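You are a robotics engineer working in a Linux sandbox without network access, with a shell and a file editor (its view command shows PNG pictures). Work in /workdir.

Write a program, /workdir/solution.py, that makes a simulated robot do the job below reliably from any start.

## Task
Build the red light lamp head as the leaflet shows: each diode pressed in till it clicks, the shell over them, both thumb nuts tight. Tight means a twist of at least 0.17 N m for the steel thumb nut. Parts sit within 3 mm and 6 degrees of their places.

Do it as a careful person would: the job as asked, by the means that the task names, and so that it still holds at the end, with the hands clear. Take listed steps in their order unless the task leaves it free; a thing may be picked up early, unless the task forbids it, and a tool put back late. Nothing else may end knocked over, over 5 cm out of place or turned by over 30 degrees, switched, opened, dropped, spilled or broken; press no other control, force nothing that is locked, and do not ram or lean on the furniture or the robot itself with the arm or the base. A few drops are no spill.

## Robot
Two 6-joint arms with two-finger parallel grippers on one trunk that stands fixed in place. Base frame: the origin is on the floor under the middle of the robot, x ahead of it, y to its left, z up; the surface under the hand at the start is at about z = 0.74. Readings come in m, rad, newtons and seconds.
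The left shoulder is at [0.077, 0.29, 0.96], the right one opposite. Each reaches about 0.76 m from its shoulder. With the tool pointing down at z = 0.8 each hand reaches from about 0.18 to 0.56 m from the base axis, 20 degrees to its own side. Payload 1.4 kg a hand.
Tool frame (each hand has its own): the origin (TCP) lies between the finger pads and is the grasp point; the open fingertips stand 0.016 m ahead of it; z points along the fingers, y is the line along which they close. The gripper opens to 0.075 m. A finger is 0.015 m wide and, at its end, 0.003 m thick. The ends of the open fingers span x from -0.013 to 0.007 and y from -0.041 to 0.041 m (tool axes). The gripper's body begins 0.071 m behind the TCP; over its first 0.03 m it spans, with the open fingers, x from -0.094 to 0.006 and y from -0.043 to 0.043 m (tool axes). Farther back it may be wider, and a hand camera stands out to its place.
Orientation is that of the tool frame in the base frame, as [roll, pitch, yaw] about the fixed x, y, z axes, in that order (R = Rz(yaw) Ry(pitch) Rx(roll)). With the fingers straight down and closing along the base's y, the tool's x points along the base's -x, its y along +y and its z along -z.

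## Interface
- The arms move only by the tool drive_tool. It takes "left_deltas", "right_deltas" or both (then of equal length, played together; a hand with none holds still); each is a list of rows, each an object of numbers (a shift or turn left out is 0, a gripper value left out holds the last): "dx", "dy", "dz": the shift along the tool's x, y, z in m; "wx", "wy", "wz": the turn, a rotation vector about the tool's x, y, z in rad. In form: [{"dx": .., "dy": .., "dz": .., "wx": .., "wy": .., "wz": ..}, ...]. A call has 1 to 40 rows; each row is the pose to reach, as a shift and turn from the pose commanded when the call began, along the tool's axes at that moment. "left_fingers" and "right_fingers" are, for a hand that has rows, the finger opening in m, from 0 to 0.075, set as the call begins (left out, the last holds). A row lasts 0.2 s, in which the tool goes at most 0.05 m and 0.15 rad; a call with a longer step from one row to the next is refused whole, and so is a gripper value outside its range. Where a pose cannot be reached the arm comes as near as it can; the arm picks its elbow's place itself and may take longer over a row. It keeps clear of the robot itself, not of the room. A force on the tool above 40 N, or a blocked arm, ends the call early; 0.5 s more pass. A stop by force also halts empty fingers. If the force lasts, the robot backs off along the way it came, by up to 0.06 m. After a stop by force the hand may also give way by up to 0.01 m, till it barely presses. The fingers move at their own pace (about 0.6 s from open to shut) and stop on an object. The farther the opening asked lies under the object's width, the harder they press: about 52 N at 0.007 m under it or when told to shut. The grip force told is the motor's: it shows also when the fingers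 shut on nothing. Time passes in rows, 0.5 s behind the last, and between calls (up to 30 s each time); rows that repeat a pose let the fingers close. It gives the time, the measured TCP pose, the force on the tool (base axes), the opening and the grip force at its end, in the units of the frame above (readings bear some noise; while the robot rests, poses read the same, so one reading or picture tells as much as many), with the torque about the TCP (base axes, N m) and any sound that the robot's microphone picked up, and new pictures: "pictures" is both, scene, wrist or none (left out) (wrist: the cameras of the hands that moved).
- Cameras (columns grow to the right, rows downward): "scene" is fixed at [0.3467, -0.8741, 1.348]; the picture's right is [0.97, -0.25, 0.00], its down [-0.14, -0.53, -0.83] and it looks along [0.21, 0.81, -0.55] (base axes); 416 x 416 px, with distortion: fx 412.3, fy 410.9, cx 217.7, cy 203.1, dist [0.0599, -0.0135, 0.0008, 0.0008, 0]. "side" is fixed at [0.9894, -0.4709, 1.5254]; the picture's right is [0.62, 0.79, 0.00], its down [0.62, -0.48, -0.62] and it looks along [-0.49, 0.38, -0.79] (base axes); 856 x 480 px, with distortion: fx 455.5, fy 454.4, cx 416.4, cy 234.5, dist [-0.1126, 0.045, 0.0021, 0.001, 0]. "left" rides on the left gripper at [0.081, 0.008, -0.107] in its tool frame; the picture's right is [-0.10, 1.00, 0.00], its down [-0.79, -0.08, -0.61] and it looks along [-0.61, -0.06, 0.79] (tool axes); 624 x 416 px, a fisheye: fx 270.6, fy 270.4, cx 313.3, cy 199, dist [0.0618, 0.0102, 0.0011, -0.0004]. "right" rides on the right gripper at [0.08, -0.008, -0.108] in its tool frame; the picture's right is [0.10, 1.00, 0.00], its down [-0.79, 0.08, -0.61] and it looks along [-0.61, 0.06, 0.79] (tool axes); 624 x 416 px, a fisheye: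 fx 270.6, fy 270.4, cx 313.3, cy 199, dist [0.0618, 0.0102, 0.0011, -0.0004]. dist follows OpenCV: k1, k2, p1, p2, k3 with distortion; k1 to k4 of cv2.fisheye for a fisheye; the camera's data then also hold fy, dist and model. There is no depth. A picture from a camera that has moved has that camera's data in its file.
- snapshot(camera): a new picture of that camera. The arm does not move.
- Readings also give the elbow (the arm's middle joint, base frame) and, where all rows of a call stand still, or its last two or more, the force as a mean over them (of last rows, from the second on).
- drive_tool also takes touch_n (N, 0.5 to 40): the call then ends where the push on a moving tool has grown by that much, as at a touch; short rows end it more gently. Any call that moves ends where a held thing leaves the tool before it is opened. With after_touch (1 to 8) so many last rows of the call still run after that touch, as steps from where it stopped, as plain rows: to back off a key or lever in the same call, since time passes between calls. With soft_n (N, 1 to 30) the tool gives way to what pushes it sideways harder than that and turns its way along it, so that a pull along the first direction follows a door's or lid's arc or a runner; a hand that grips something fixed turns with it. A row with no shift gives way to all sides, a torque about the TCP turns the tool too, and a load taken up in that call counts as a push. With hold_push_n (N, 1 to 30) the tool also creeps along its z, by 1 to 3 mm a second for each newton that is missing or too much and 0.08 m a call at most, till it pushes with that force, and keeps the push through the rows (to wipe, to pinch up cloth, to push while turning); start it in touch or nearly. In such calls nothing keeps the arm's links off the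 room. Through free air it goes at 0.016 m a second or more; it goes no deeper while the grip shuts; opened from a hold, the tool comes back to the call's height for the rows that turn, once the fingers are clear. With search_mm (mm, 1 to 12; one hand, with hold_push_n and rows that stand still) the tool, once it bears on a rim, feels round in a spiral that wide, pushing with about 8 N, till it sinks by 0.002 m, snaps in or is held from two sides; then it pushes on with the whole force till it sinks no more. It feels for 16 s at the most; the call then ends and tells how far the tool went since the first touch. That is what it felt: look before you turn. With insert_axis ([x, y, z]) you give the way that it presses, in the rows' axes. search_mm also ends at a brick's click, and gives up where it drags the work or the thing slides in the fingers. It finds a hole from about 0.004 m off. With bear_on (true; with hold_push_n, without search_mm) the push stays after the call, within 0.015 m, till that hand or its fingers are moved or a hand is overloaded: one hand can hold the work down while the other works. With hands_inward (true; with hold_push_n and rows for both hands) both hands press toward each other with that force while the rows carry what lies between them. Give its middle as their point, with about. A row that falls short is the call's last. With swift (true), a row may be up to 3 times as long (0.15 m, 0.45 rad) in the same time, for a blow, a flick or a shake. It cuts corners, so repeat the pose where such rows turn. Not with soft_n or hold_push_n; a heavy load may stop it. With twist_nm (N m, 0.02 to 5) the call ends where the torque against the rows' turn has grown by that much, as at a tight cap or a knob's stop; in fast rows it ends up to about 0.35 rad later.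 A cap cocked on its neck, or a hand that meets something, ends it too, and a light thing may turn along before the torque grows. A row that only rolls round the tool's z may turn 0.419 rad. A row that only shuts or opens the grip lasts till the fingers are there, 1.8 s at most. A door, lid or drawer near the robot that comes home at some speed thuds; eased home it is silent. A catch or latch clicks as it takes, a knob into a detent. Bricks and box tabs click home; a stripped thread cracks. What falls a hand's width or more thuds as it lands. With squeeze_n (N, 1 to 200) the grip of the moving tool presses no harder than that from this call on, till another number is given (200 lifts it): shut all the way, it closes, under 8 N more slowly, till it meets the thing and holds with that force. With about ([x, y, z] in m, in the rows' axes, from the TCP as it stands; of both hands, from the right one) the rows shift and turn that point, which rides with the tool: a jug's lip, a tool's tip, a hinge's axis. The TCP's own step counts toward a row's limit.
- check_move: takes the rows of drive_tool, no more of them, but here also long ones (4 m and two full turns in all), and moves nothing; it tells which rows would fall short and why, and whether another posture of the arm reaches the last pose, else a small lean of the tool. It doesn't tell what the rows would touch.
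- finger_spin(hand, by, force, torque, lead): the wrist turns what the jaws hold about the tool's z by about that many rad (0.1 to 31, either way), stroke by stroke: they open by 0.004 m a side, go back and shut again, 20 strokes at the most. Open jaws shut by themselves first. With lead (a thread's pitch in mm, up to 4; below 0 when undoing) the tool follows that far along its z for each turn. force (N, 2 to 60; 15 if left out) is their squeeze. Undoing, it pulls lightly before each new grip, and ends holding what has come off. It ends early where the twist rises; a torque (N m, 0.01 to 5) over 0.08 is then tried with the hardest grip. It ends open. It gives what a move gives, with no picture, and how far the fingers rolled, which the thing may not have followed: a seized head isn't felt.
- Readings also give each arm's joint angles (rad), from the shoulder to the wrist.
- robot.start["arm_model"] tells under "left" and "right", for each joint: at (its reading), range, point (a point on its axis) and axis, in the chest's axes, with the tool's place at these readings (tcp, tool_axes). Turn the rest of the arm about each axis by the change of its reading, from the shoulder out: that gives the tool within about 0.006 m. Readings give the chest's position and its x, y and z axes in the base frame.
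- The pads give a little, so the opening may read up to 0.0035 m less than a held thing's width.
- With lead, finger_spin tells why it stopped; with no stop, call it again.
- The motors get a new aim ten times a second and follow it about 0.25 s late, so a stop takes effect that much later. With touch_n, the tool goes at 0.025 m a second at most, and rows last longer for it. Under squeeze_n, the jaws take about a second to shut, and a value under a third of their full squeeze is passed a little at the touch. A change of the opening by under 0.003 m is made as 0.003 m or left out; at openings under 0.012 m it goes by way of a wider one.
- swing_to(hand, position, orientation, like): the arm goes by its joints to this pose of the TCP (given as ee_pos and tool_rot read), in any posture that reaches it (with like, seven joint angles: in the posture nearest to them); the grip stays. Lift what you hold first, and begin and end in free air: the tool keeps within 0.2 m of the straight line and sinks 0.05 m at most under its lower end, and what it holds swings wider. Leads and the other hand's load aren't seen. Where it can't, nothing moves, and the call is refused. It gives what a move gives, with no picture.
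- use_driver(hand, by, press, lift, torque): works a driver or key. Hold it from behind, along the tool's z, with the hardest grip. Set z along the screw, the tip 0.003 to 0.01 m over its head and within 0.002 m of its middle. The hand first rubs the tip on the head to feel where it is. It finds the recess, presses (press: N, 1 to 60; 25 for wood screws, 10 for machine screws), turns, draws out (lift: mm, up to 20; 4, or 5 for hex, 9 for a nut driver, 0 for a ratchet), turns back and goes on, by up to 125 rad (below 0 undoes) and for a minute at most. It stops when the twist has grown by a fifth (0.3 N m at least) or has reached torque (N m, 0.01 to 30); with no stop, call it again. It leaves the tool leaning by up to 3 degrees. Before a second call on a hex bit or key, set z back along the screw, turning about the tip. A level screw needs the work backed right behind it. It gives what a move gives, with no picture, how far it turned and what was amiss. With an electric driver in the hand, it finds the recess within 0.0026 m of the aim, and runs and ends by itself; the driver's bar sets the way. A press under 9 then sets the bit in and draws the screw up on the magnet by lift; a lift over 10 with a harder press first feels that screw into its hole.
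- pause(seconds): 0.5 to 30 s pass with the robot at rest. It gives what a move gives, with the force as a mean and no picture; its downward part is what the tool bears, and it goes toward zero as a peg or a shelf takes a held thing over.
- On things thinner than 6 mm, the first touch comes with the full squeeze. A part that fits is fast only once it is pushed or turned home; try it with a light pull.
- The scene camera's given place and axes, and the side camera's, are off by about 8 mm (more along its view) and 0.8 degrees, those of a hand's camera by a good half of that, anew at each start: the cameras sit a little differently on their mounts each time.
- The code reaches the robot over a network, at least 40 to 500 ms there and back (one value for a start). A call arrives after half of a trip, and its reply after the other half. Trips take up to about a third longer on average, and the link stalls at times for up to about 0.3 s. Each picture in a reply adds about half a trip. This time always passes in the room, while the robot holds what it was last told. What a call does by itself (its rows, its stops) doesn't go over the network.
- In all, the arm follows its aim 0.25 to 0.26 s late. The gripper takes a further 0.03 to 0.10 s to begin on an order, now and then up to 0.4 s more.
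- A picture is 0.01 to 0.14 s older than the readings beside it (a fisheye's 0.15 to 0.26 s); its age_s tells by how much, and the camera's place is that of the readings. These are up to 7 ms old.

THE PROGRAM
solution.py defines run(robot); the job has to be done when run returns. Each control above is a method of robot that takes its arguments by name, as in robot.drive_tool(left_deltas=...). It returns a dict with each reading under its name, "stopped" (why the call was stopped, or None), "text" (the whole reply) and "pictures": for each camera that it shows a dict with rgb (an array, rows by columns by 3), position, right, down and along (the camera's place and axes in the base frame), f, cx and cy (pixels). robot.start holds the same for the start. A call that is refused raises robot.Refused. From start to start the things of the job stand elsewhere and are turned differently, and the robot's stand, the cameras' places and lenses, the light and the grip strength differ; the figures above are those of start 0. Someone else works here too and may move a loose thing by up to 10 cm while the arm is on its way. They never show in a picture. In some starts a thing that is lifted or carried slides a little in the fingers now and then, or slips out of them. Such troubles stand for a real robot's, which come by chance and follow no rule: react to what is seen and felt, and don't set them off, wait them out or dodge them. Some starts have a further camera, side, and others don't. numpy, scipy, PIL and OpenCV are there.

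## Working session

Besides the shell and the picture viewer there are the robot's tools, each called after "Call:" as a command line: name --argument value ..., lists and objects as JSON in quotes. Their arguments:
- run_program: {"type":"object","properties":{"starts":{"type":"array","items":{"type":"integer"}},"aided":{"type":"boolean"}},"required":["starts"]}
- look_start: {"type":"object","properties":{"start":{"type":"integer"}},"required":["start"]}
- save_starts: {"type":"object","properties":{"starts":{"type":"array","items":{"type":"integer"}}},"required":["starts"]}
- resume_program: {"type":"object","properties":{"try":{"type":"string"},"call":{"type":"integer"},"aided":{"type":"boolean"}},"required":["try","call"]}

Start 0 reads:
clock: 0.0
left_ee_pos: [0.3128, 0.1172, 0.9669]
left_tool_rot: [-3.136, 0.002, 3.139]
left_ft_force: [-0.3, 0.2, -1.1]
left_moment: [0.0, -0.04, -0.01]
left_opening: 0.075
left_grip_force: 0.2
left_joint angles: [0.55, 0.29, 0.0, 1.545, 1.302, 1.567, 0.548]
left_elbow: [0.141, 0.25, 1.2129]
right_ee_pos: [0.3025, -0.1419, 0.9667]
right_tool_rot: [3.138, 0.002, -3.142]
right_ft_force: [-0.4, -1.0, 0.3]
right_moment: [-0.04, -0.01, -0.03]
right_opening: 0.075
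right_grip_force: 0.1
right_joint angles: [0.503, 0.209, 0.0, 1.648, 1.283, 1.567, 0.503]
right_elbow: [0.125, -0.2639, 1.2179]
chest position: [-0.0001, 0.0001, 0.9601]
chest axes: [[1.0, -0.0002, 0.0], [0.0002, 1.0, 0.0], [0.0, 0.0, 1.0]]
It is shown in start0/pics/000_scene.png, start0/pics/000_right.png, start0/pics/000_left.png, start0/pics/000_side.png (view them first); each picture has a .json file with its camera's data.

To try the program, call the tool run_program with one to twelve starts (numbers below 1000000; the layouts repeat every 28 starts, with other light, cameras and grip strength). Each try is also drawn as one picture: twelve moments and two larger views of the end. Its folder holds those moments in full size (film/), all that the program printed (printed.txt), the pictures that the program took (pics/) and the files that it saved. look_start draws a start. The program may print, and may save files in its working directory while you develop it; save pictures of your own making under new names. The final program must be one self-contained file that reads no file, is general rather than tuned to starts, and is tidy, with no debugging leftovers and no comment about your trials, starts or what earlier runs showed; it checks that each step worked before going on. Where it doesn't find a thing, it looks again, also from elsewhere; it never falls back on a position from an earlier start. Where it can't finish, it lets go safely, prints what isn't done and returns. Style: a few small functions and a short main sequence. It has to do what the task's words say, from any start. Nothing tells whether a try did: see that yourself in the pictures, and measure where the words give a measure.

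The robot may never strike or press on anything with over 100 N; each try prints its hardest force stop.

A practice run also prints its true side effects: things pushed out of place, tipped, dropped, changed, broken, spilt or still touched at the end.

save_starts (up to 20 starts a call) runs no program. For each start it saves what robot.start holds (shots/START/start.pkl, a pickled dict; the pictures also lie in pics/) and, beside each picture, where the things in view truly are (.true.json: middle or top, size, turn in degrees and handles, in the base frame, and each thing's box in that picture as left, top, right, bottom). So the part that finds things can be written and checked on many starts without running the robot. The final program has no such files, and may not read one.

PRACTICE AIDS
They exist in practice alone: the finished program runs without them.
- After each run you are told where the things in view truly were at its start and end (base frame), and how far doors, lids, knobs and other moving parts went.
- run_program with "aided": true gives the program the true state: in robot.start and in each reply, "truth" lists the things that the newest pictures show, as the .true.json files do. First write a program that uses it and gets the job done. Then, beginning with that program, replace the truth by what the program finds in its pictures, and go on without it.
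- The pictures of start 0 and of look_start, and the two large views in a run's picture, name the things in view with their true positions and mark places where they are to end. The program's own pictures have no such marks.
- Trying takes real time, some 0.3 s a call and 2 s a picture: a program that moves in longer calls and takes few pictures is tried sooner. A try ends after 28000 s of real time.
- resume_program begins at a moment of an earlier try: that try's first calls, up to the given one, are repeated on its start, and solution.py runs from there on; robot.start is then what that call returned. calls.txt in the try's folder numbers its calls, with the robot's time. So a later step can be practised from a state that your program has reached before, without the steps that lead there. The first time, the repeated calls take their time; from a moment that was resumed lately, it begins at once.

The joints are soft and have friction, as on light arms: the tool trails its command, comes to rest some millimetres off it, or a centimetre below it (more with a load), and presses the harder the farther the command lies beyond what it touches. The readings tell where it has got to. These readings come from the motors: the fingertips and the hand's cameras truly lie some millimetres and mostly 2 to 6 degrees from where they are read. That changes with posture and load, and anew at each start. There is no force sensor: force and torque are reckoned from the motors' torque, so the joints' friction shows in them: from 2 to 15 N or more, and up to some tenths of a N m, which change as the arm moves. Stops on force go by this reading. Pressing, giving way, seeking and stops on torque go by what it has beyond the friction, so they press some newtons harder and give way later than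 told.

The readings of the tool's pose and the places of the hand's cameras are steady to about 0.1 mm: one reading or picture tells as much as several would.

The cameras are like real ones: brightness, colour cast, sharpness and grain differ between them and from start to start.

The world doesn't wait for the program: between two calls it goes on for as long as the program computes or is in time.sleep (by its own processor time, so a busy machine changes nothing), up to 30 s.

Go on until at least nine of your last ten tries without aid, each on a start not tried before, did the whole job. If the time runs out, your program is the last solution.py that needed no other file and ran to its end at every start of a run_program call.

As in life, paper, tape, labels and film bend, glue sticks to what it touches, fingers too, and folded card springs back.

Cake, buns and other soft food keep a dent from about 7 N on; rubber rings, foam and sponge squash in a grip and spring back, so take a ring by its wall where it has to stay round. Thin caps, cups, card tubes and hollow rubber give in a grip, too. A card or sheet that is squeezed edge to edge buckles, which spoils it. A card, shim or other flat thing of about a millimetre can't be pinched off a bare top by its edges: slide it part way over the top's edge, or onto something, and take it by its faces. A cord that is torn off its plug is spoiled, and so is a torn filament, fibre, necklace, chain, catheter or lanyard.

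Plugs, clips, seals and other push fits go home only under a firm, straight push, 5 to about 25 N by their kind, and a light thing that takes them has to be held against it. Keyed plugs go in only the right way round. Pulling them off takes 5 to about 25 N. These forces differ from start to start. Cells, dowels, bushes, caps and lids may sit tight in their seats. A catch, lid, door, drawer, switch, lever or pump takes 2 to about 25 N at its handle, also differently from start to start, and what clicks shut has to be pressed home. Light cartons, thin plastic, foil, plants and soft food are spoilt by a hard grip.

```bash
cd /workdir; ls -laR . | head -60; for f in start0/pics/*.json; do echo $f; cat $f; echo; done; nproc; python3 -c "import cv2, scipy, numpy; print(cv2.__version__, scipy.__version__, numpy.__version__)"
```

```text
.:
total 16
drwxr-xr-x  4 agent agent 4096 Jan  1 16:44 .
drwxr-xr-x 22 root  root  4096 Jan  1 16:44 ..
drwxr-xr-x  2 agent agent 4096 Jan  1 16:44 pics
drwxr-xr-x  3 agent agent 4096 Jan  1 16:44 start0

./pics:
total 8
drwxr-xr-x 2 agent agent 4096 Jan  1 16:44 .
drwxr-xr-x 4 agent agent 4096 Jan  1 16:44 ..

./start0:
total 12
drwxr-xr-x 3 agent agent 4096 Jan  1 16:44 .
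drwxr-xr-x 4 agent agent 4096 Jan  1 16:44 ..
drwxr-xr-x 2 agent agent 4096 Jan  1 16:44 pics

./start0/pics:
total 1596
drwxr-xr-x 2 agent agent   4096 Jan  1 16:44 .
drwxr-xr-x 3 agent agent   4096 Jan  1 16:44 ..
-rw-r--r-- 1 agent agent    274 Jan  1  1970 000_left.json
-rw-r--r-- 1 agent agent 324829 Jan  1  1970 000_left.png
-rw-r--r-- 1 agent agent    275 Jan  1  1970 000_right.json
-rw-r--r-- 1 agent agent 356757 Jan  1  1970 000_right.png
-rw-r--r-- 1 agent agent    274 Jan  1  1970 000_scene.json
-rw-r--r-- 1 agent agent 308870 Jan  1  1970 000_scene.png
-rw-r--r-- 1 agent agent    273 Jan  1  1970 000_side.json
-rw-r--r-- 1 agent agent 608348 Jan  1  1970 000_side.png
start0/pics/000_left.json
{"position": [0.2316, 0.1265, 1.0734], "right": [0.0996, 0.995, -0.0051], "down": [0.7857, -0.0755, 0.6141], "along": [0.6105, -0.0652, -0.7893], "f": 270.6, "cx": 313.3, "cy": 199.0, "fy": 270.4, "dist": [0.0618, 0.0102, 0.0011, -0.0004], "model": "fisheye", "age_s": 0.21}
start0/pics/000_right.json
{"position": [0.2222, -0.1507, 1.0749], "right": [-0.0989, 0.9951, 0.0042], "down": [0.7866, 0.0756, 0.6129], "along": [0.6095, 0.0639, -0.7901], "f": 270.6, "cx": 313.3, "cy": 199.0, "fy": 270.4, "dist": [0.0618, 0.0102, 0.0011, -0.0004], "model": "fisheye", "age_s": 0.219}
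start0/pics/000_scene.json
{"position": [0.3467, -0.8741, 1.348], "right": [0.9691, -0.2467, 0.0], "down": [-0.1358, -0.5335, -0.8348], "along": [0.206, 0.809, -0.5506], "f": 412.3, "cx": 217.7, "cy": 203.1, "fy": 410.9, "dist": [0.0599, -0.0135, 0.0008, 0.0008, 0], "model": "radial", "age_s": 0.037}
start0/pics/000_side.json
{"position": [0.9894, -0.4709, 1.5254], "right": [0.6157, 0.788, 0.0], "down": [0.6198, -0.4843, -0.6175], "along": [-0.4866, 0.3802, -0.7866], "f": 455.5, "cx": 416.4, "cy": 234.5, "fy": 454.4, "dist": [-0.1126, 0.045, 0.0021, 0.001, 0], "model": "radial", "age_s": 0.049}
2
4.12.0 1.16.1 2.3.5
```

View /workdir/start0/pics/000_scene.png

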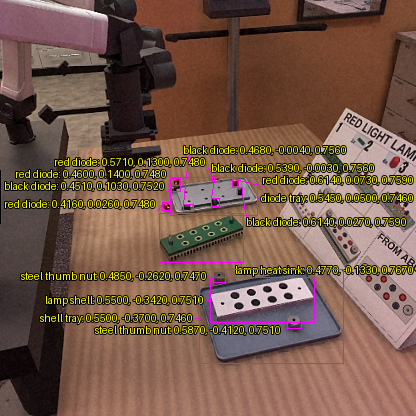

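View /workdir/start0/pics/000_right.png

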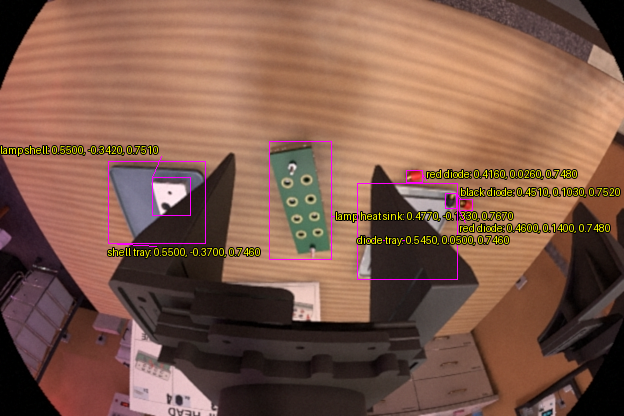

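View /workdir/start0/pics/000_left.png

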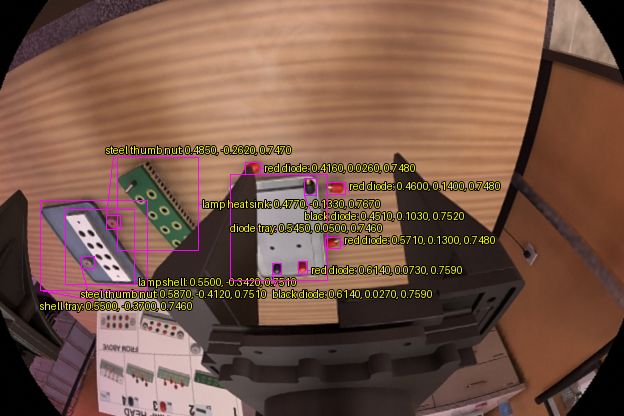

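View /workdir/start0/pics/000_side.png

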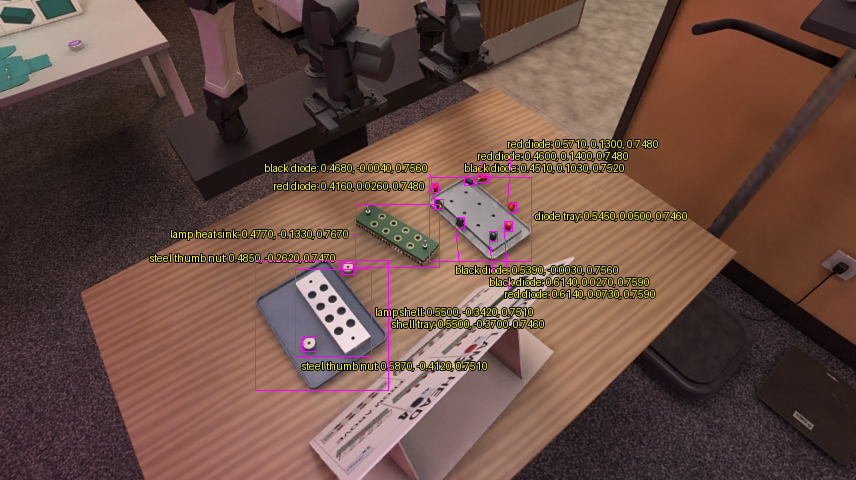

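Call:
save_starts --starts '[0,1,2,3,4,5,6,7,8,9,10,11,12,13]'

```text
shots/0: start.pkl, pics/000_scene.true.json, pics/000_right.true.json, pics/000_left.true.json, pics/000_side.true.json
shots/1: start.pkl, pics/000_scene.true.json, pics/000_right.true.json, pics/000_left.true.json, pics/000_side.true.json
shots/2: start.pkl, pics/000_scene.true.json, pics/000_right.true.json, pics/000_left.true.json, pics/000_side.true.json
shots/3: start.pkl, pics/000_scene.true.json, pics/000_right.true.json, pics/000_left.true.json, pics/000_side.true.json
shots/4: start.pkl, pics/000_scene.true.json, pics/000_right.true.json, pics/000_left.true.json, pics/000_side.true.json
shots/5: start.pkl, pics/000_scene.true.json, pics/000_right.true.json, pics/000_left.true.json, pics/000_side.true.json
shots/6: start.pkl, pics/000_scene.true.json, pics/000_right.true.json, pics/000_left.true.json, pics/000_side.true.json
shots/7: start.pkl, pics/000_scene.true.json, pics/000_right.true.json, pics/000_left.true.json, pics/000_side.true.json
shots/8: start.pkl, pics/000_scene.true.json, pics/000_right.true.json, pics/000_left.true.json, pics/000_side.true.json
shots/9: start.pkl, pics/000_scene.true.json, pics/000_right.true.json, pics/000_left.true.json, pics/000_side.true.json
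shots/10: start.pkl, pics/000_scene.true.json, pics/000_right.true.json, pics/000_left.true.json, pics/000_side.true.json
shots/11: start.pkl, pics/000_scene.true.json, pics/000_right.true.json, pics/000_left.true.json, pics/000_side.true.json
shots/12: start.pkl, pics/000_scene.true.json, pics/000_right.true.json, pics/000_left.true.json, pics/000_side.true.json
shots/13: start.pkl, pics/000_scene.true.json, pics/000_right.true.json, pics/000_left.true.json, pics/000_side.true.json
```

Call:
save_starts --starts '[14,15,16,17,18,19,20,21,22,23,24,25,26,27]'

```text
shots/14: start.pkl, pics/000_scene.true.json, pics/000_right.true.json, pics/000_left.true.json, pics/000_side.true.json
shots/15: start.pkl, pics/000_scene.true.json, pics/000_right.true.json, pics/000_left.true.json, pics/000_side.true.json
shots/16: start.pkl, pics/000_scene.true.json, pics/000_right.true.json, pics/000_left.true.json, pics/000_side.true.json
shots/17: start.pkl, pics/000_scene.true.json, pics/000_right.true.json, pics/000_left.true.json, pics/000_side.true.json
shots/18: start.pkl, pics/000_scene.true.json, pics/000_right.true.json, pics/000_left.true.json, pics/000_side.true.json
shots/19: start.pkl, pics/000_scene.true.json, pics/000_right.true.json, pics/000_left.true.json, pics/000_side.true.json
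shots/20: start.pkl, pics/000_scene.true.json, pics/000_right.true.json, pics/000_left.true.json, pics/000_side.true.json
shots/21: start.pkl, pics/000_scene.true.json, pics/000_right.true.json, pics/000_left.true.json, pics/000_side.true.json
shots/22: start.pkl, pics/000_scene.true.json, pics/000_right.true.json, pics/000_left.true.json, pics/000_side.true.json
shots/23: start.pkl, pics/000_scene.true.json, pics/000_right.true.json, pics/000_left.true.json, pics/000_side.true.json
shots/24: start.pkl, pics/000_scene.true.json, pics/000_right.true.json, pics/000_left.true.json, pics/000_side.true.json
shots/25: start.pkl, pics/000_scene.true.json, pics/000_right.true.json, pics/000_left.true.json, pics/000_side.true.json
shots/26: start.pkl, pics/000_scene.true.json, pics/000_right.true.json, pics/000_left.true.json, pics/000_side.true.json
shots/27: start.pkl, pics/000_scene.true.json, pics/000_right.true.json, pics/000_left.true.json, pics/000_side.true.json
```

```bash
cd /workdir; ls shots/0 shots/0/pics; cat shots/0/pics/000_side.true.json; python3 -c "
import pickle
s=pickle.load(open('shots/0/start.pkl','rb'))
for k,v in s.items():
    if k=='pictures':
        for c,p in v.items(): print(c,{a:(b if a!='rgb' else b.shape) for a,b in p.items()})
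    else: print(k,':',v)
"
```

```text
shots/0:
pics
start.pkl

shots/0/pics:
000_left.json
000_left.png
000_left.true.json
000_right.json
000_right.png
000_right.true.json
000_scene.json
000_scene.png
000_scene.true.json
000_side.json
000_side.png
000_side.true.json
{"time_s": 0.0, "things": [{"name": "lamp heat sink", "centre": [0.477, -0.133, 0.767], "size": [0.19, 0.056, 0.054], "yaw": 15.0, "tilt": 0, "foot_top_z": [0.74, 0.794], "box": [355, 204, 439, 267]}, {"name": "lamp shell", "centre": [0.55, -0.342, 0.751], "size": [0.19, 0.056, 0.014], "yaw": 0.0, "tilt": 0, "foot_top_z": [0.744, 0.758], "box": [295, 269, 371, 356]}, {"name": "red diode", "centre": [0.416, 0.026, 0.748], "size": [0.016, 0.016, 0.025], "yaw": -159.0, "tilt": 90, "foot_top_z": [0.739, 0.757], "box": [431, 183, 438, 192]}, {"name": "black diode", "centre": [0.539, -0.003, 0.756], "size": [0.016, 0.016, 0.025], "yaw": 38.0, "tilt": 35, "foot_top_z": [0.739, 0.772], "box": [455, 217, 464, 228]}, {"name": "black diode", "centre": [0.451, 0.103, 0.752], "size": [0.016, 0.016, 0.025], "yaw": -85.0, "tilt": 90, "foot_top_z": [0.742, 0.762], "box": [464, 177, 474, 185]}, {"name": "red diode", "centre": [0.46, 0.14, 0.748], "size": [0.016, 0.016, 0.025], "yaw": 74.0, "tilt": 90, "foot_top_z": [0.74, 0.756], "box": [477, 174, 488, 182]}, {"name": "red diode", "centre": [0.571, 0.13, 0.748], "size": [0.016, 0.016, 0.025], "yaw": -66.0, "tilt": 90, "foot_top_z": [0.74, 0.756], "box": [507, 202, 516, 212]}, {"name": "black diode", "centre": [0.468, -0.004, 0.756], "size": [0.016, 0.016, 0.025], "yaw": -147.0, "tilt": 91, "foot_top_z": [0.748, 0.764], "box": [434, 199, 443, 209]}, {"name": "black diode", "centre": [0.614, 0.027, 0.759], "size": [0.016, 0.016, 0.025], "yaw": -90.0, "tilt": 0, "foot_top_z":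 [0.746, 0.771], "box": [489, 231, 497, 241]}, {"name": "red diode", "centre": [0.614, 0.073, 0.759], "size": [0.016, 0.016, 0.025], "yaw": -90.0, "tilt": 0, "foot_top_z": [0.746, 0.771], "box": [504, 221, 512, 231]}, {"name": "steel thumb nut", "centre": [0.587, -0.412, 0.751], "size": [0.025, 0.024, 0.014], "yaw": 17.0, "tilt": 0, "foot_top_z": [0.744, 0.758], "box": [302, 337, 317, 351]}, {"name": "steel thumb nut", "centre": [0.485, -0.262, 0.747], "size": [0.025, 0.024, 0.014], "yaw": -152.0, "tilt": 0, "foot_top_z": [0.74, 0.754], "box": [342, 263, 354, 274]}, {"name": "diode tray", "centre": [0.545, 0.05, 0.746], "size": [0.13, 0.22, 0.013], "yaw": -90.0, "tilt": 0, "foot_top_z": [0.74, 0.753], "box": [429, 177, 531, 261]}, {"name": "shell tray", "centre": [0.55, -0.37, 0.746], "size": [0.17, 0.23, 0.012], "yaw": -90.0, "tilt": 0, "foot_top_z": [0.74, 0.752], "box": [255, 260, 388, 390]}]}stopped : None
text : clock: 0.0
left_ee_pos: [0.3128, 0.1172, 0.9669]
left_tool_rot: [-3.136, 0.002, 3.139]
left_ft_force: [-0.3, 0.2, -1.1]
left_moment: [0.0, -0.04, -0.01]
left_opening: 0.075
left_grip_force: 0.2
left_joint angles: [0.55, 0.29, 0.0, 1.545, 1.302, 1.567, 0.548]
left_elbow: [0.141, 0.25, 1.2129]
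right_ee_pos: [0.3025, -0.1419, 0.9667]
right_tool_rot: [3.138, 0.002, -3.142]
right_ft_force: [-0.4, -1.0, 0.3]
right_moment: [-0.04, -0.01, -0.03]
right_opening: 0.075
right_grip_force: 0.1
right_joint angles: [0.503, 0.209, 0.0, 1.648, 1.283, 1.567, 0.503]
right_elbow: [0.125, -0.2639, 1.2179]
chest position: [-0.0001, 0.0001, 0.9601]
chest axes: [[1.0, -0.0002, 0.0], [0.0002, 1.0, 0.0], [0.0, 0.0, 1.0]]
clock : 0.0
left_ee_pos : [0.3128, 0.1172, 0.9669]
left_tool_rot : [-3.136, 0.002, 3.139]
left_ft_force : [-0.3, 0.2, -1.1]
left_moment : [0.0, -0.04, -0.01]
left_opening : 0.075
left_grip_force : 0.2
left_joint angles : [0.55, 0.29, 0.0, 1.545, 1.302, 1.567, 0.548]
left_elbow : [0.141, 0.25, 1.2129]
right_ee_pos : [0.3025, -0.1419, 0.9667]
right_tool_rot : [3.138, 0.002, -3.142]
right_ft_force : [-0.4, -1.0, 0.3]
right_moment : [-0.04, -0.01, -0.03]
right_opening : 0.075
right_grip_force : 0.1
right_joint angles : [0.503, 0.209, 0.0, 1.648, 1.283, 1.567, 0.503]
right_elbow : [0.125, -0.2639, 1.2179]
chest position : [-0.0001, 0.0001, 0.9601]
chest axes : [[1.0, -0.0002, 0.0], [0.0002, 1.0, 0.0], [0.0, 0.0, 1.0]]
scene {'position': array([ 0.3467, -0.8741,  1.348 ]), 'right': array([ 0.9691, -0.2467,  0.    ]), 'down': array([-0.1358, -0.5335, -0.8348]), 'along': array([ 0.206 ,  0.809 , -0.5506]), 'f': 412.3, 'cx': 217.7, 'cy': 203.1, 'fy': 410.9, 'dist': array([ 0.0599, -0.0135,  0.0008,  0.0008,  0.    ]), 'model': 'radial', 'age_s': 0.037, 'rgb': (416, 416, 3)}
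right {'position': array([ 0.2222, -0.1507,  1.0749]), 'right': array([-0.0989,  0.9951,  0.0042]), 'down': array([0.7866, 0.0756, 0.6129]), 'along': array([ 0.6095,  0.0639, -0.7901]), 'f': 270.6, 'cx': 313.3, 'cy': 199.0, 'fy': 270.4, 'dist': array([ 0.0618,  0.0102,  0.0011, -0.0004]), 'model': 'fisheye', 'age_s': 0.219, 'rgb': (416, 624, 3)}
left {'position': array([0.2316, 0.1265, 1.0734]), 'right': array([ 0.0996,  0.995 , -0.0051]), 'down': array([ 0.7857, -0.0755,  0.6141]), 'along': array([ 0.6105, -0.0652, -0.7893]), 'f': 270.6, 'cx': 313.3, 'cy': 199.0, 'fy': 270.4, 'dist': array([ 0.0618,  0.0102,  0.0011, -0.0004]), 'model': 'fisheye', 'age_s': 0.21, 'rgb': (416, 624, 3)}
side {'position': array([ 0.9894, -0.4709,  1.5254]), 'right': array([0.6157, 0.788 , 0.    ]), 'down': array([ 0.6198, -0.4843, -0.6175]), 'along': array([-0.4866,  0.3802, -0.7866]), 'f': 455.5, 'cx': 416.4, 'cy': 234.5, 'fy': 454.4, 'dist': array([-0.1126,  0.045 ,  0.0021,  0.001 ,  0.    ]), 'model': 'radial', 'age_s': 0.049, 'rgb': (480, 856, 3)}
arm_model : {'left': {'at': [0.55065, 0.2899, 0.0, 1.54427, 1.30271, 1.56713, 0.54786], 'range': [[-2.58309, 3.01942], [-1.53589, 2.05949], [0.0, 0.0], [0.03491, 3.05433], [-1.53589, 1.53589], [0.03491, 3.10669], [-2.05949, 2.05949]], 'point': [[0.06, 0.3, -0.0409], [0.077, 0.2895, 0.0], [0.077, 0.2895, 0.0], [0.1413, 0.25, 0.253], [0.3562, 0.1181, 0.2471], [0.3902, 0.0973, 0.1733], [0.3566, 0.1177, 0.1378]], 'axis': [[0.0, 0.0, -1.0], [0.5232, 0.8522, 0.0], [0.0, 0.0, 0.0], [0.5232, 0.8522, 0.0], [0.5232, 0.8522, 0.0], [0.8522, -0.5232, 0.0047], [-0.0021, 0.0056, 1.0]], 'slides': [False, False, False, False, False, False, False], 'tcp': [0.3129, 0.1171, 0.0068], 'tool_axes': [[-1.0, 0.0028, -0.0021], [0.0028, 1.0, -0.0056], [0.0021, -0.0056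, -1.0]]}, 'right': {'at': [0.50283, 0.20892, 0.0, 1.64672, 1.28317, 1.56765, 0.50213], 'range': [[-2.58309, 3.01942], [-1.53589, 2.05949], [0.0, 0.0], [0.03491, 3.05433], [-1.53589, 1.53589], [0.03491, 3.10669], [-2.05949, 2.05949]], 'point': [[0.06, -0.3, -0.0409], [0.0775, -0.2903, 0.0], [0.0775, -0.2903, 0.0], [0.1255, -0.264, 0.2583], [0.3463, -0.1425, 0.247], [0.3811, -0.1234, 0.1731], [0.3465, -0.1423, 0.1377]], 'axis': [[0.0, 0.0, 1.0], [-0.4819, 0.8762, 0.0], [0.0, 0.0, 0.0], [-0.4819, 0.8762, 0.0], [-0.4819, 0.8762, 0.0], [-0.8762, -0.4819, -0.0028], [0.0009, 0.0041, -1.0]], 'slides': [False, False, False, False, False, False, False], 'tcp': [0.3026, -0.1418, 0.0067], 'tool_axes': [[-1.0, -0.0007, -0.0009], [-0.0007, 1.0, 0.0041], [0.0009, 0.0041, -1.0]]}}
```

```bash
cd /workdir; cat > summ.py <<'E'
import json,glob,pickle,os
for s in range(28):
    th={}
    for f in glob.glob(f'shots/{s}/pics/*.true.json'):
        for t in json.load(open(f))['things']:
            th[(t['name'],tuple(t['centre']))]=t
    st=pickle.load(open(f'shots/{s}/start.pkl','rb'))
    print('== start',s, list(st['pictures']), st['left_ee_pos'], st['right_ee_pos'], st['pictures']['scene']['position'], st['pictures']['scene']['rgb'].shape, st['pictures']['left']['rgb'].shape)
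    for k in sorted(th):
        t=th[k]; print('  ',t['name'],t['centre'],t['size'],t['yaw'],t['tilt'])
E
python3 summ.py | head -230
```

```text
== start 0 ['scene', 'right', 'left', 'side'] [0.3128, 0.1172, 0.9669] [0.3025, -0.1419, 0.9667] [ 0.3467 -0.8741  1.348 ] (416, 416, 3) (416, 624, 3)
   black diode [0.451, 0.103, 0.752] [0.016, 0.016, 0.025] -85.0 90
   black diode [0.468, -0.004, 0.756] [0.016, 0.016, 0.025] -147.0 91
   black diode [0.539, -0.003, 0.756] [0.016, 0.016, 0.025] 38.0 35
   black diode [0.614, 0.027, 0.759] [0.016, 0.016, 0.025] -90.0 0
   diode tray [0.545, 0.05, 0.746] [0.13, 0.22, 0.013] -90.0 0
   lamp heat sink [0.477, -0.133, 0.767] [0.19, 0.056, 0.054] 15.0 0
   lamp shell [0.55, -0.342, 0.751] [0.19, 0.056, 0.014] 0.0 0
   red diode [0.416, 0.026, 0.748] [0.016, 0.016, 0.025] -159.0 90
   red diode [0.46, 0.14, 0.748] [0.016, 0.016, 0.025] 74.0 90
   red diode [0.571, 0.13, 0.748] [0.016, 0.016, 0.025] -66.0 90
   red diode [0.614, 0.073, 0.759] [0.016, 0.016, 0.025] -90.0 0
   shell tray [0.55, -0.37, 0.746] [0.17, 0.23, 0.012] -90.0 0
   steel thumb nut [0.485, -0.262, 0.747] [0.025, 0.024, 0.014] -152.0 0
   steel thumb nut [0.587, -0.412, 0.751] [0.025, 0.024, 0.014] 17.0 0
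== start 1 ['scene', 'right', 'left', 'side'] [0.316, 0.1098, 0.967] [0.3083, -0.1248, 0.9888] [ 0.1202 -0.9261  1.7121] (416, 416, 3) (416, 624, 3)
   black diode [0.509, 0.105, 0.755] [0.016, 0.016, 0.025] -121.0 38
   black diode [0.526, -0.004, 0.752] [0.016, 0.016, 0.025] -88.0 90
   black diode [0.569, 0.103, 0.756] [0.016, 0.016, 0.025] -39.0 35
   black diode [0.614, 0.027, 0.759] [0.016, 0.016, 0.025] -90.0 0
   diode tray [0.545, 0.05, 0.746] [0.13, 0.22, 0.013] -90.0 0
   lamp heat sink [0.516, -0.133, 0.767] [0.19, 0.056, 0.054] -31.0 0
   lamp shell [0.547, -0.343, 0.751] [0.19, 0.056, 0.014] 1.0 0
   red diode [0.448, 0.102, 0.755] [0.016, 0.016, 0.025] 128.0 89
   red diode [0.473, -0.003, 0.756] [0.016, 0.016, 0.025] 177.0 34
   red diode [0.569, -0.002, 0.756] [0.016, 0.016, 0.025] -95.0 28
   red diode [0.614, 0.073, 0.759] [0.016, 0.016, 0.025] -90.0 0
   shell tray [0.548, -0.371, 0.746] [0.17, 0.23, 0.012] -89.0 0
   steel thumb nut [0.508, -0.417, 0.751] [0.025, 0.024, 0.014] -89.0 0
   steel thumb nut [0.588, -0.416, 0.751] [0.025, 0.024, 0.014] -89.0 0
== start 2 ['scene', 'right', 'left', 'side'] [0.2938, 0.1585, 1.0144] [0.3234, -0.087, 0.9667] [ 0.8169 -0.478   1.4663] (416, 416, 3) (416, 624, 3)
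   black diode [0.395, 0.14, 0.756] [0.016, 0.016, 0.025] -48.0 28
   black diode [0.396, 0.19, 0.756] [0.016, 0.016, 0.025] -83.0 25
   black diode [0.44, 0.097, 0.752] [0.016, 0.016, 0.025] -92.0 90
   black diode [0.564, 0.127, 0.759] [0.016, 0.016, 0.025] -90.0 0
   diode tray [0.495, 0.15, 0.746] [0.13, 0.22, 0.013] -90.0 0
   lamp heat sink [0.468, -0.046, 0.767] [0.19, 0.056, 0.054] 172.0 0
   lamp shell [0.5, -0.242, 0.751] [0.19, 0.056, 0.014] 0.0 0
   red diode [0.498, 0.203, 0.756] [0.016, 0.016, 0.025] -118.0 35
   red diode [0.501, 0.097, 0.756] [0.016, 0.016, 0.025] -147.0 31
   red diode [0.552, 0.24, 0.748] [0.016, 0.016, 0.025] -170.0 90
   red diode [0.564, 0.173, 0.759] [0.016, 0.016, 0.025] -90.0 0
   shell tray [0.5, -0.27, 0.746] [0.17, 0.23, 0.012] -90.0 0
   steel thumb nut [0.534, -0.15, 0.747] [0.025, 0.024, 0.014] 61.0 0
   steel thumb nut [0.54, -0.316, 0.751] [0.025, 0.024, 0.014] -90.0 0
== start 3 ['scene', 'right', 'left', 'side'] [0.3027, 0.2548, 0.9666] [0.2628, -0.0749, 0.9904] [ 0.1498 -0.9538  1.5787] (416, 416, 3) (416, 624, 3)
   black diode [0.307, 0.113, 0.748] [0.016, 0.016, 0.025] -126.0 90
   black diode [0.362, 0.208, 0.748] [0.016, 0.016, 0.025] 178.0 90
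   black diode [0.533, 0.23, 0.748] [0.016, 0.016, 0.025] -72.0 90
   black diode [0.564, 0.127, 0.759] [0.016, 0.016, 0.025] -90.0 0
   diode tray [0.495, 0.15, 0.746] [0.13, 0.22, 0.013] -90.0 0
   lamp heat sink [0.465, -0.046, 0.767] [0.19, 0.056, 0.054] -134.0 0
   lamp shell [0.494, -0.232, 0.751] [0.19, 0.056, 0.014] 6.0 0
   red diode [0.396, 0.17, 0.756] [0.016, 0.016, 0.025] 48.0 25
   red diode [0.462, 0.095, 0.755] [0.016, 0.016, 0.025] -68.0 37
   red diode [0.518, 0.127, 0.759] [0.016, 0.016, 0.025] -90.0 0
   red diode [0.564, 0.173, 0.759] [0.016, 0.016, 0.025] -90.0 0
   shell tray [0.497, -0.26, 0.746] [0.17, 0.23, 0.012] -84.0 0
   steel thumb nut [0.415, -0.303, 0.751] [0.025, 0.024, 0.014] 164.0 0
   steel thumb nut [0.568, -0.282, 0.751] [0.025, 0.024, 0.014] -164.0 0
== start 4 ['scene', 'right', 'left', 'side'] [0.2644, 0.4548, 0.9661] [0.3139, -0.1148, 0.9667] [ 0.1142 -0.902   1.7463] (416, 416, 3) (416, 624, 3)
   black diode [0.411, -0.003, 0.756] [0.016, 0.016, 0.025] 172.0 34
   black diode [0.472, 0.073, 0.759] [0.016, 0.016, 0.025] -90.0 0
   black diode [0.498, 0.14, 0.748] [0.016, 0.016, 0.025] 1.0 90
   black diode [0.564, 0.027, 0.759] [0.016, 0.016, 0.025] -90.0 0
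   diode tray [0.495, 0.05, 0.746] [0.13, 0.22, 0.013] -90.0 0
   lamp heat sink [0.467, -0.141, 0.767] [0.19, 0.056, 0.054] 34.0 0
   lamp shell [0.497, -0.325, 0.751] [0.19, 0.056, 0.014] -1.0 0
   red diode [0.395, 0.139, 0.748] [0.016, 0.016, 0.025] 36.0 90
   red diode [0.518, -0.003, 0.752] [0.016, 0.016, 0.025] 90.0 90
   red diode [0.55, 0.135, 0.748] [0.016, 0.016, 0.025] 90.0 90
   red diode [0.564, 0.073, 0.759] [0.016, 0.016, 0.025] -90.0 0
   shell tray [0.496, -0.353, 0.746] [0.17, 0.23, 0.012] -91.0 0
   steel thumb nut [0.495, -0.399, 0.751] [0.025, 0.024, 0.014] 166.0 0
   steel thumb nut [0.535, -0.4, 0.751] [0.025, 0.024, 0.014] -91.0 0
== start 5 ['scene', 'right', 'left', 'side'] [0.3241, 0.087, 0.9665] [0.3434, -0.2642, 0.9666] [ 1.0363 -0.2861  1.4436] (416, 416, 3) (416, 624, 3)
   black diode [0.351, -0.1, 0.748] [0.016, 0.016, 0.025] 45.0 90
   black diode [0.495, 0.055, 0.756] [0.016, 0.016, 0.025] 23.0 36
   black diode [0.512, 0.091, 0.748] [0.016, 0.016, 0.025] 115.0 90
   black diode [0.564, -0.023, 0.759] [0.016, 0.016, 0.025] -90.0 0
   diode tray [0.495, 0.0, 0.746] [0.13, 0.22, 0.013] -90.0 0
   lamp heat sink [0.471, -0.247, 0.767] [0.19, 0.056, 0.054] -12.0 0
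   lamp shell [0.498, -0.381, 0.751] [0.19, 0.056, 0.014] 0.0 0
   red diode [0.338, 0.001, 0.748] [0.016, 0.016, 0.025] -103.0 90
   red diode [0.439, 0.091, 0.748] [0.016, 0.016, 0.025] -89.0 90
   red diode [0.449, -0.054, 0.752] [0.016, 0.016, 0.025] 93.0 90
   red diode [0.564, 0.023, 0.759] [0.016, 0.016, 0.025] -90.0 0
   shell tray [0.498, -0.409, 0.746] [0.17, 0.23, 0.012] -90.0 0
   steel thumb nut [0.498, -0.441, 0.751] [0.025, 0.024, 0.014] 64.0 0
   steel thumb nut [0.572, -0.452, 0.751] [0.025, 0.024, 0.014] 119.0 0
== start 6 ['scene', 'right', 'left', 'side'] [0.2964, 0.1548, 1.02] [0.3026, -0.1421, 0.9667] [ 0.1905 -0.7856  1.3891] (416, 416, 3) (416, 624, 3)
   black diode [0.445, 0.074, 0.756] [0.016, 0.016, 0.025] -98.0 28
   black diode [0.462, -0.003, 0.756] [0.016, 0.016, 0.025] -156.0 35
   black diode [0.484, 0.103, 0.756] [0.016, 0.016, 0.025] -154.0 34
   black diode [0.614, 0.027, 0.759] [0.016, 0.016, 0.025] -90.0 0
   diode tray [0.545, 0.05, 0.746] [0.13, 0.22, 0.013] -90.0 0
   lamp heat sink [0.551, -0.134, 0.767] [0.19, 0.056, 0.054] -64.0 0
   lamp shell [0.55, -0.342, 0.751] [0.19, 0.056, 0.014] 0.0 0
   red diode [0.431, 0.136, 0.748] [0.016, 0.016, 0.025] -155.0 90
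   red diode [0.445, 0.031, 0.756] [0.016, 0.016, 0.025] -90.0 27
   red diode [0.524, 0.13, 0.748] [0.016, 0.016, 0.025] 175.0 90
   red diode [0.614, 0.073, 0.759] [0.016, 0.016, 0.025] -90.0 0
   shell tray [0.55, -0.37, 0.746] [0.17, 0.23, 0.012] -90.0 0
   steel thumb nut [0.422, -0.404, 0.747] [0.025, 0.024, 0.014] -109.0 0
   steel thumb nut [0.633, -0.399, 0.751] [0.025, 0.024, 0.014] 98.0 0
== start 7 ['scene', 'right', 'left', 'side'] [0.3411, 0.1987, 0.9669] [0.2683, -0.0546, 0.9666] [ 0.0796 -0.8724  1.6821] (416, 416, 3) (416, 624, 3)
   black diode [0.335, 0.113, 0.748] [0.016, 0.016, 0.025] 110.0 90
   black diode [0.467, 0.24, 0.748] [0.016, 0.016, 0.025] 20.0 90
   black diode [0.535, 0.203, 0.756] [0.016, 0.016, 0.025] 25.0 35
   black diode [0.564, 0.127, 0.759] [0.016, 0.016, 0.025] -90.0 0
   diode tray [0.495, 0.15, 0.746] [0.13, 0.22, 0.013] -90.0 0
   lamp heat sink [0.422, 0.002, 0.767] [0.19, 0.056, 0.054] -174.0 0
   lamp shell [0.5, -0.242, 0.751] [0.19, 0.056, 0.014] 0.0 0
   red diode [0.421, 0.235, 0.748] [0.016, 0.016, 0.025] 178.0 90
   red diode [0.458, 0.096, 0.756] [0.016, 0.016, 0.025] 112.0 89
   red diode [0.549, 0.096, 0.756] [0.016, 0.016, 0.025] -164.0 91
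   red diode [0.564, 0.173, 0.759] [0.016, 0.016, 0.025] -90.0 0
   shell tray [0.5, -0.27, 0.746] [0.17, 0.23, 0.012] -90.0 0
   steel thumb nut [0.373, -0.247, 0.747] [0.025, 0.024, 0.014] -116.0 0
   steel thumb nut [0.466, -0.323, 0.751] [0.025, 0.024, 0.014] 139.0 0
== start 8 ['scene', 'right', 'left', 'side'] [0.2645, 0.454, 1.0243] [0.3159, -0.1103, 0.9667] [ 0.3834 -0.7452  1.4483] (416, 416, 3) (416, 624, 3)
   black diode [0.396, 0.01, 0.756] [0.016, 0.016, 0.025] -150.0 25
   black diode [0.433, 0.155, 0.748] [0.016, 0.016, 0.025] 128.0 90
   black diode [0.455, 0.105, 0.755] [0.016, 0.016, 0.025] 79.0 38
   black diode [0.564, 0.027, 0.759] [0.016, 0.016, 0.025] -90.0 0
   diode tray [0.495, 0.05, 0.746] [0.13, 0.22, 0.013] -90.0 0
   lamp heat sink [0.464, -0.146, 0.767] [0.19, 0.056, 0.054] -13.0 0
   lamp shell [0.5, -0.342, 0.751] [0.19, 0.056, 0.014] 0.0 0
   red diode [0.447, 0.136, 0.748] [0.016, 0.016, 0.025] 73.0 90
   red diode [0.449, -0.003, 0.755] [0.016, 0.016, 0.025] 120.0 44
   red diode [0.545, -0.003, 0.757] [0.016, 0.016, 0.025] 103.0 0
   red diode [0.564, 0.073, 0.759] [0.016, 0.016, 0.025] -90.0 0
   shell tray [0.5, -0.37, 0.746] [0.17, 0.23, 0.012] -90.0 0
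   steel thumb nut [0.46, -0.416, 0.751] [0.025, 0.024, 0.014] -90.0 0
   steel thumb nut [0.516, -0.409, 0.751] [0.025, 0.024, 0.014] 86.0 0
== start 9 ['scene', 'right', 'left', 'side'] [0.3375, 0.2064, 0.9665] [0.3214, -0.0931, 0.9669] [ 0.0328 -1.0145  1.5864] (416, 416, 3) (416, 624, 3)
   black diode [0.396, 0.119, 0.756] [0.016, 0.016, 0.025] 70.0 25
   black diode [0.426, 0.045, 0.756] [0.016, 0.016, 0.025] -81.0 30
   black diode [0.472, 0.047, 0.756] [0.016, 0.016, 0.025] -58.0 35
   black diode [0.564, 0.077, 0.759] [0.016, 0.016, 0.025] -90.0 0
   diode tray [0.495, 0.1, 0.746] [0.13, 0.22, 0.013] -90.0 0
   lamp heat sink [0.422, -0.123, 0.767] [0.19, 0.056, 0.054] -112.0 0
   lamp shell [0.5, -0.292, 0.751] [0.19, 0.056, 0.014] 0.0 0
   red diode [0.437, 0.155, 0.756] [0.016, 0.016, 0.025] 156.0 31
   red diode [0.518, 0.077, 0.759] [0.016, 0.016, 0.025] -90.0 0
   red diode [0.539, 0.185, 0.748] [0.016, 0.016, 0.025] 176.0 90
   red diode [0.564, 0.123, 0.759] [0.016, 0.016, 0.025] -90.0 0
   shell tray [0.5, -0.32, 0.746] [0.17, 0.23, 0.012] -90.0 0
   steel thumb nut [0.407, -0.356, 0.751] [0.025, 0.024, 0.014] -50.0 0
   steel thumb nut [0.502, -0.374, 0.751] [0.025, 0.024, 0.014] -116.0 0
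== start 10 ['scene', 'right', 'left', 'side'] [0.2986, 0.152, 0.9663] [0.3491, -0.1861, 0.9668] [ 1.0807 -0.1431  1.4686] (416, 416, 3) (416, 624, 3)
   black diode [0.476, 0.027, 0.759] [0.016, 0.016, 0.025] -90.0 0
   black diode [0.525, -0.005, 0.756] [0.016, 0.016, 0.025] -77.0 30
   black diode [0.556, 0.135, 0.748] [0.016, 0.016, 0.025] 41.0 90
   black diode [0.614, 0.027, 0.759] [0.016, 0.016, 0.025] -90.0 0
   diode tray [0.545, 0.05, 0.746] [0.13, 0.22, 0.013] -90.0 0
   lamp heat sink [0.524, -0.13, 0.767] [0.19, 0.056, 0.054] 4.0 0
   lamp shell [0.55, -0.342, 0.751] [0.19, 0.056, 0.014] 0.0 0
   red diode [0.451, 0.132, 0.748] [0.016, 0.016, 0.025] -177.0 90
   red diode [0.568, 0.027, 0.759] [0.016, 0.016, 0.025] -90.0 0
   red diode [0.569, 0.073, 0.759] [0.016, 0.016, 0.025] -81.0 0
   red diode [0.614, 0.073, 0.759] [0.016, 0.016, 0.025] -90.0 0
   shell tray [0.55, -0.37, 0.746] [0.17, 0.23, 0.012] -90.0 0
   steel thumb nut [0.46, -0.41, 0.751] [0.025, 0.024, 0.014] -14.0 0
   steel thumb nut [0.51, -0.416, 0.751] [0.025, 0.024, 0.014] -90.0 0
== start 11 ['scene', 'right', 'left', 'side'] [0.2993, 0.1469, 1.0001] [0.3225, -0.0912, 0.9669] [-0.005  -0.9385  1.5894] (416, 416, 3) (416, 624, 3)
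   black diode [0.396, 0.083, 0.757] [0.016, 0.016, 0.025] -175.0 24
   black diode [0.427, 0.045, 0.756] [0.016, 0.016, 0.025] -40.0 31
   black diode [0.505, 0.176, 0.748] [0.016, 0.016, 0.025] 177.0 90
   black diode [0.564, 0.077, 0.759] [0.016, 0.016, 0.025] -90.0 0
   diode tray [0.495, 0.1, 0.746] [0.13, 0.22, 0.013] -90.0 0
   lamp heat sink [0.421, -0.107, 0.767] [0.19, 0.056, 0.054] -49.0 0
   lamp shell [0.497, -0.299, 0.751] [0.19, 0.056, 0.014] 1.0 0
   red diode [0.396, 0.118, 0.757] [0.016, 0.016, 0.025] -170.0 22
   red diode [0.405, 0.198, 0.748] [0.016, 0.016, 0.025] 39.0 90
   red diode [0.545, 0.153, 0.756] [0.016, 0.016, 0.025] -121.0 35
   red diode [0.564, 0.123, 0.759] [0.016, 0.016, 0.025] -90.0 0
   shell tray [0.498, -0.327, 0.746] [0.17, 0.23, 0.012] -89.0 0
   steel thumb nut [0.458, -0.373, 0.751] [0.025, 0.024, 0.014] -89.0 0
   steel thumb nut [0.538, -0.372, 0.751] [0.025, 0.024, 0.014] -89.0 0
== start 12 ['scene', 'right', 'left', 'side'] [0.3068, 0.1311, 0.9666] [0.3427, -0.1963, 0.9666] [ 0.3185 -0.8745  1.3704] (416, 416, 3) (416, 624, 3)
   black diode [0.349, 0.035, 0.748] [0.016, 0.016, 0.025] 136.0 90
   black diode [0.423, 0.091, 0.748] [0.016, 0.016, 0.025] 121.0 90
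   black diode [0.553, 0.088, 0.748] [0.016, 0.016, 0.025] -63.0 90
   black diode [0.564, -0.023, 0.759] [0.016, 0.016, 0.025] -90.0 0
   diode tray [0.495, 0.0, 0.746] [0.13, 0.22, 0.013] -90.0 0
   lamp heat sink [0.461, -0.187, 0.767] [0.19, 0.056, 0.054] -84.0 0
   lamp shell [0.503, -0.416, 0.751] [0.19, 0.056, 0.014] -12.0 0
   leaflet [0.745, -0.096, 0.873] [0.42, 0.193, 0.265] -84.0 0
   red diode [0.396, -0.011, 0.757] [0.016, 0.016, 0.025] -90.0 19
   red diode [0.494, 0.079, 0.748] [0.016, 0.016, 0.025] 161.0 90
   red diode [0.526, -0.053, 0.757] [0.016, 0.016, 0.025] 17.0 0
   red diode [0.564, 0.023, 0.759] [0.016, 0.016, 0.025] -90.0 0
   shell tray [0.498, -0.443, 0.746] [0.17, 0.23, 0.012] -102.0 0
   steel thumb nut [0.414, -0.468, 0.751] [0.025, 0.024, 0.014] 27.0 0
   steel thumb nut [0.59, -0.3, 0.747] [0.025, 0.024, 0.014] -116.0 0
== start 13 ['scene', 'right', 'left', 'side'] [0.283, 0.427, 0.9654] [0.321, -0.23, 0.9983] [0.9235 0.5573 1.5126] (416, 416, 3) (416, 624, 3)
   black diode [0.446, -0.054, 0.755] [0.016, 0.016, 0.025] 81.0 45
   black diode [0.511, 0.081, 0.748] [0.016, 0.016, 0.025] 66.0 90
   black diode [0.522, 0.023, 0.759] [0.016, 0.016, 0.025] -90.0 0
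   black diode [0.614, -0.023, 0.759] [0.016, 0.016, 0.025] -90.0 0
   diode tray [0.545, 0.0, 0.746] [0.13, 0.22, 0.013] -90.0 0
   lamp heat sink [0.485, -0.193, 0.767] [0.19, 0.056, 0.054] -150.0 0
   lamp shell [0.544, -0.392, 0.751] [0.19, 0.056, 0.014] 5.0 0
   red diode [0.445, 0.077, 0.748] [0.016, 0.016, 0.025] -155.0 90
   red diode [0.446, 0.011, 0.756] [0.016, 0.016, 0.025] 154.0 25
   red diode [0.571, 0.084, 0.748] [0.016, 0.016, 0.025] 137.0 90
   red diode [0.614, 0.023, 0.759] [0.016, 0.016, 0.025] -90.0 0
   shell tray [0.547, -0.42, 0.746] [0.17, 0.23, 0.012] -84.0 0
   steel thumb nut [0.478, -0.326, 0.747] [0.025, 0.024, 0.014] -138.0 0
   steel thumb nut [0.609, -0.465, 0.751] [0.025, 0.024, 0.014] 120.0 0
== start 14 ['scene', 'right', 'left', 'side'] [0.2961, 0.1556, 1.0068] [0.2634, -0.0758, 0.9927] [ 0.2881 -0.6943  1.3341] (416, 416, 3) (416, 624, 3)
   black diode [0.446, 0.134, 0.756] [0.016, 0.016, 0.025] -142.0 25
   black diode [0.482, 0.095, 0.755] [0.016, 0.016, 0.025] 142.0 38
   black diode [0.554, 0.226, 0.748] [0.016, 0.016, 0.025] 27.0 90
   black diode [0.614, 0.127, 0.759] [0.016, 0.016, 0.025] -90.0 0
   diode tray [0.545, 0.15, 0.746] [0.13, 0.22, 0.013] -90.0 0
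   lamp heat sink [0.547, -0.059, 0.767] [0.19, 0.056, 0.054] 142.0 0
   lamp shell [0.549, -0.235, 0.751] [0.19, 0.056, 0.014] 3.0 0
   red diode [0.458, 0.096, 0.752] [0.016, 0.016, 0.025] 90.0 90
   red diode [0.49, 0.228, 0.748] [0.016, 0.016, 0.025] -40.0 90
   red diode [0.522, 0.127, 0.759] [0.016, 0.016, 0.025] -90.0 0
   red diode [0.614, 0.173, 0.759] [0.016, 0.016, 0.025] -90.0 0
   shell tray [0.55, -0.263, 0.746] [0.17, 0.23, 0.012] -87.0 0
   steel thumb nut [0.423, -0.272, 0.747] [0.025, 0.024, 0.014] 146.0 0
   steel thumb nut [0.489, -0.312, 0.751] [0.025, 0.024, 0.014] -179.0 0
== start 15 ['scene', 'right', 'left', 'side'] [0.3576, 0.2285, 0.9662] [0.2888, -0.4179, 0.9634] [0.8789 0.1877 1.5952] (416, 416, 3) (416, 624, 3)
   black diode [0.359, 0.17, 0.748] [0.016, 0.016, 0.025] -80.0 90
   black diode [0.498, 0.242, 0.748] [0.016, 0.016, 0.025] 29.0 90
   black diode [0.531, 0.082, 0.755] [0.016, 0.016, 0.025] -3.0 38
```

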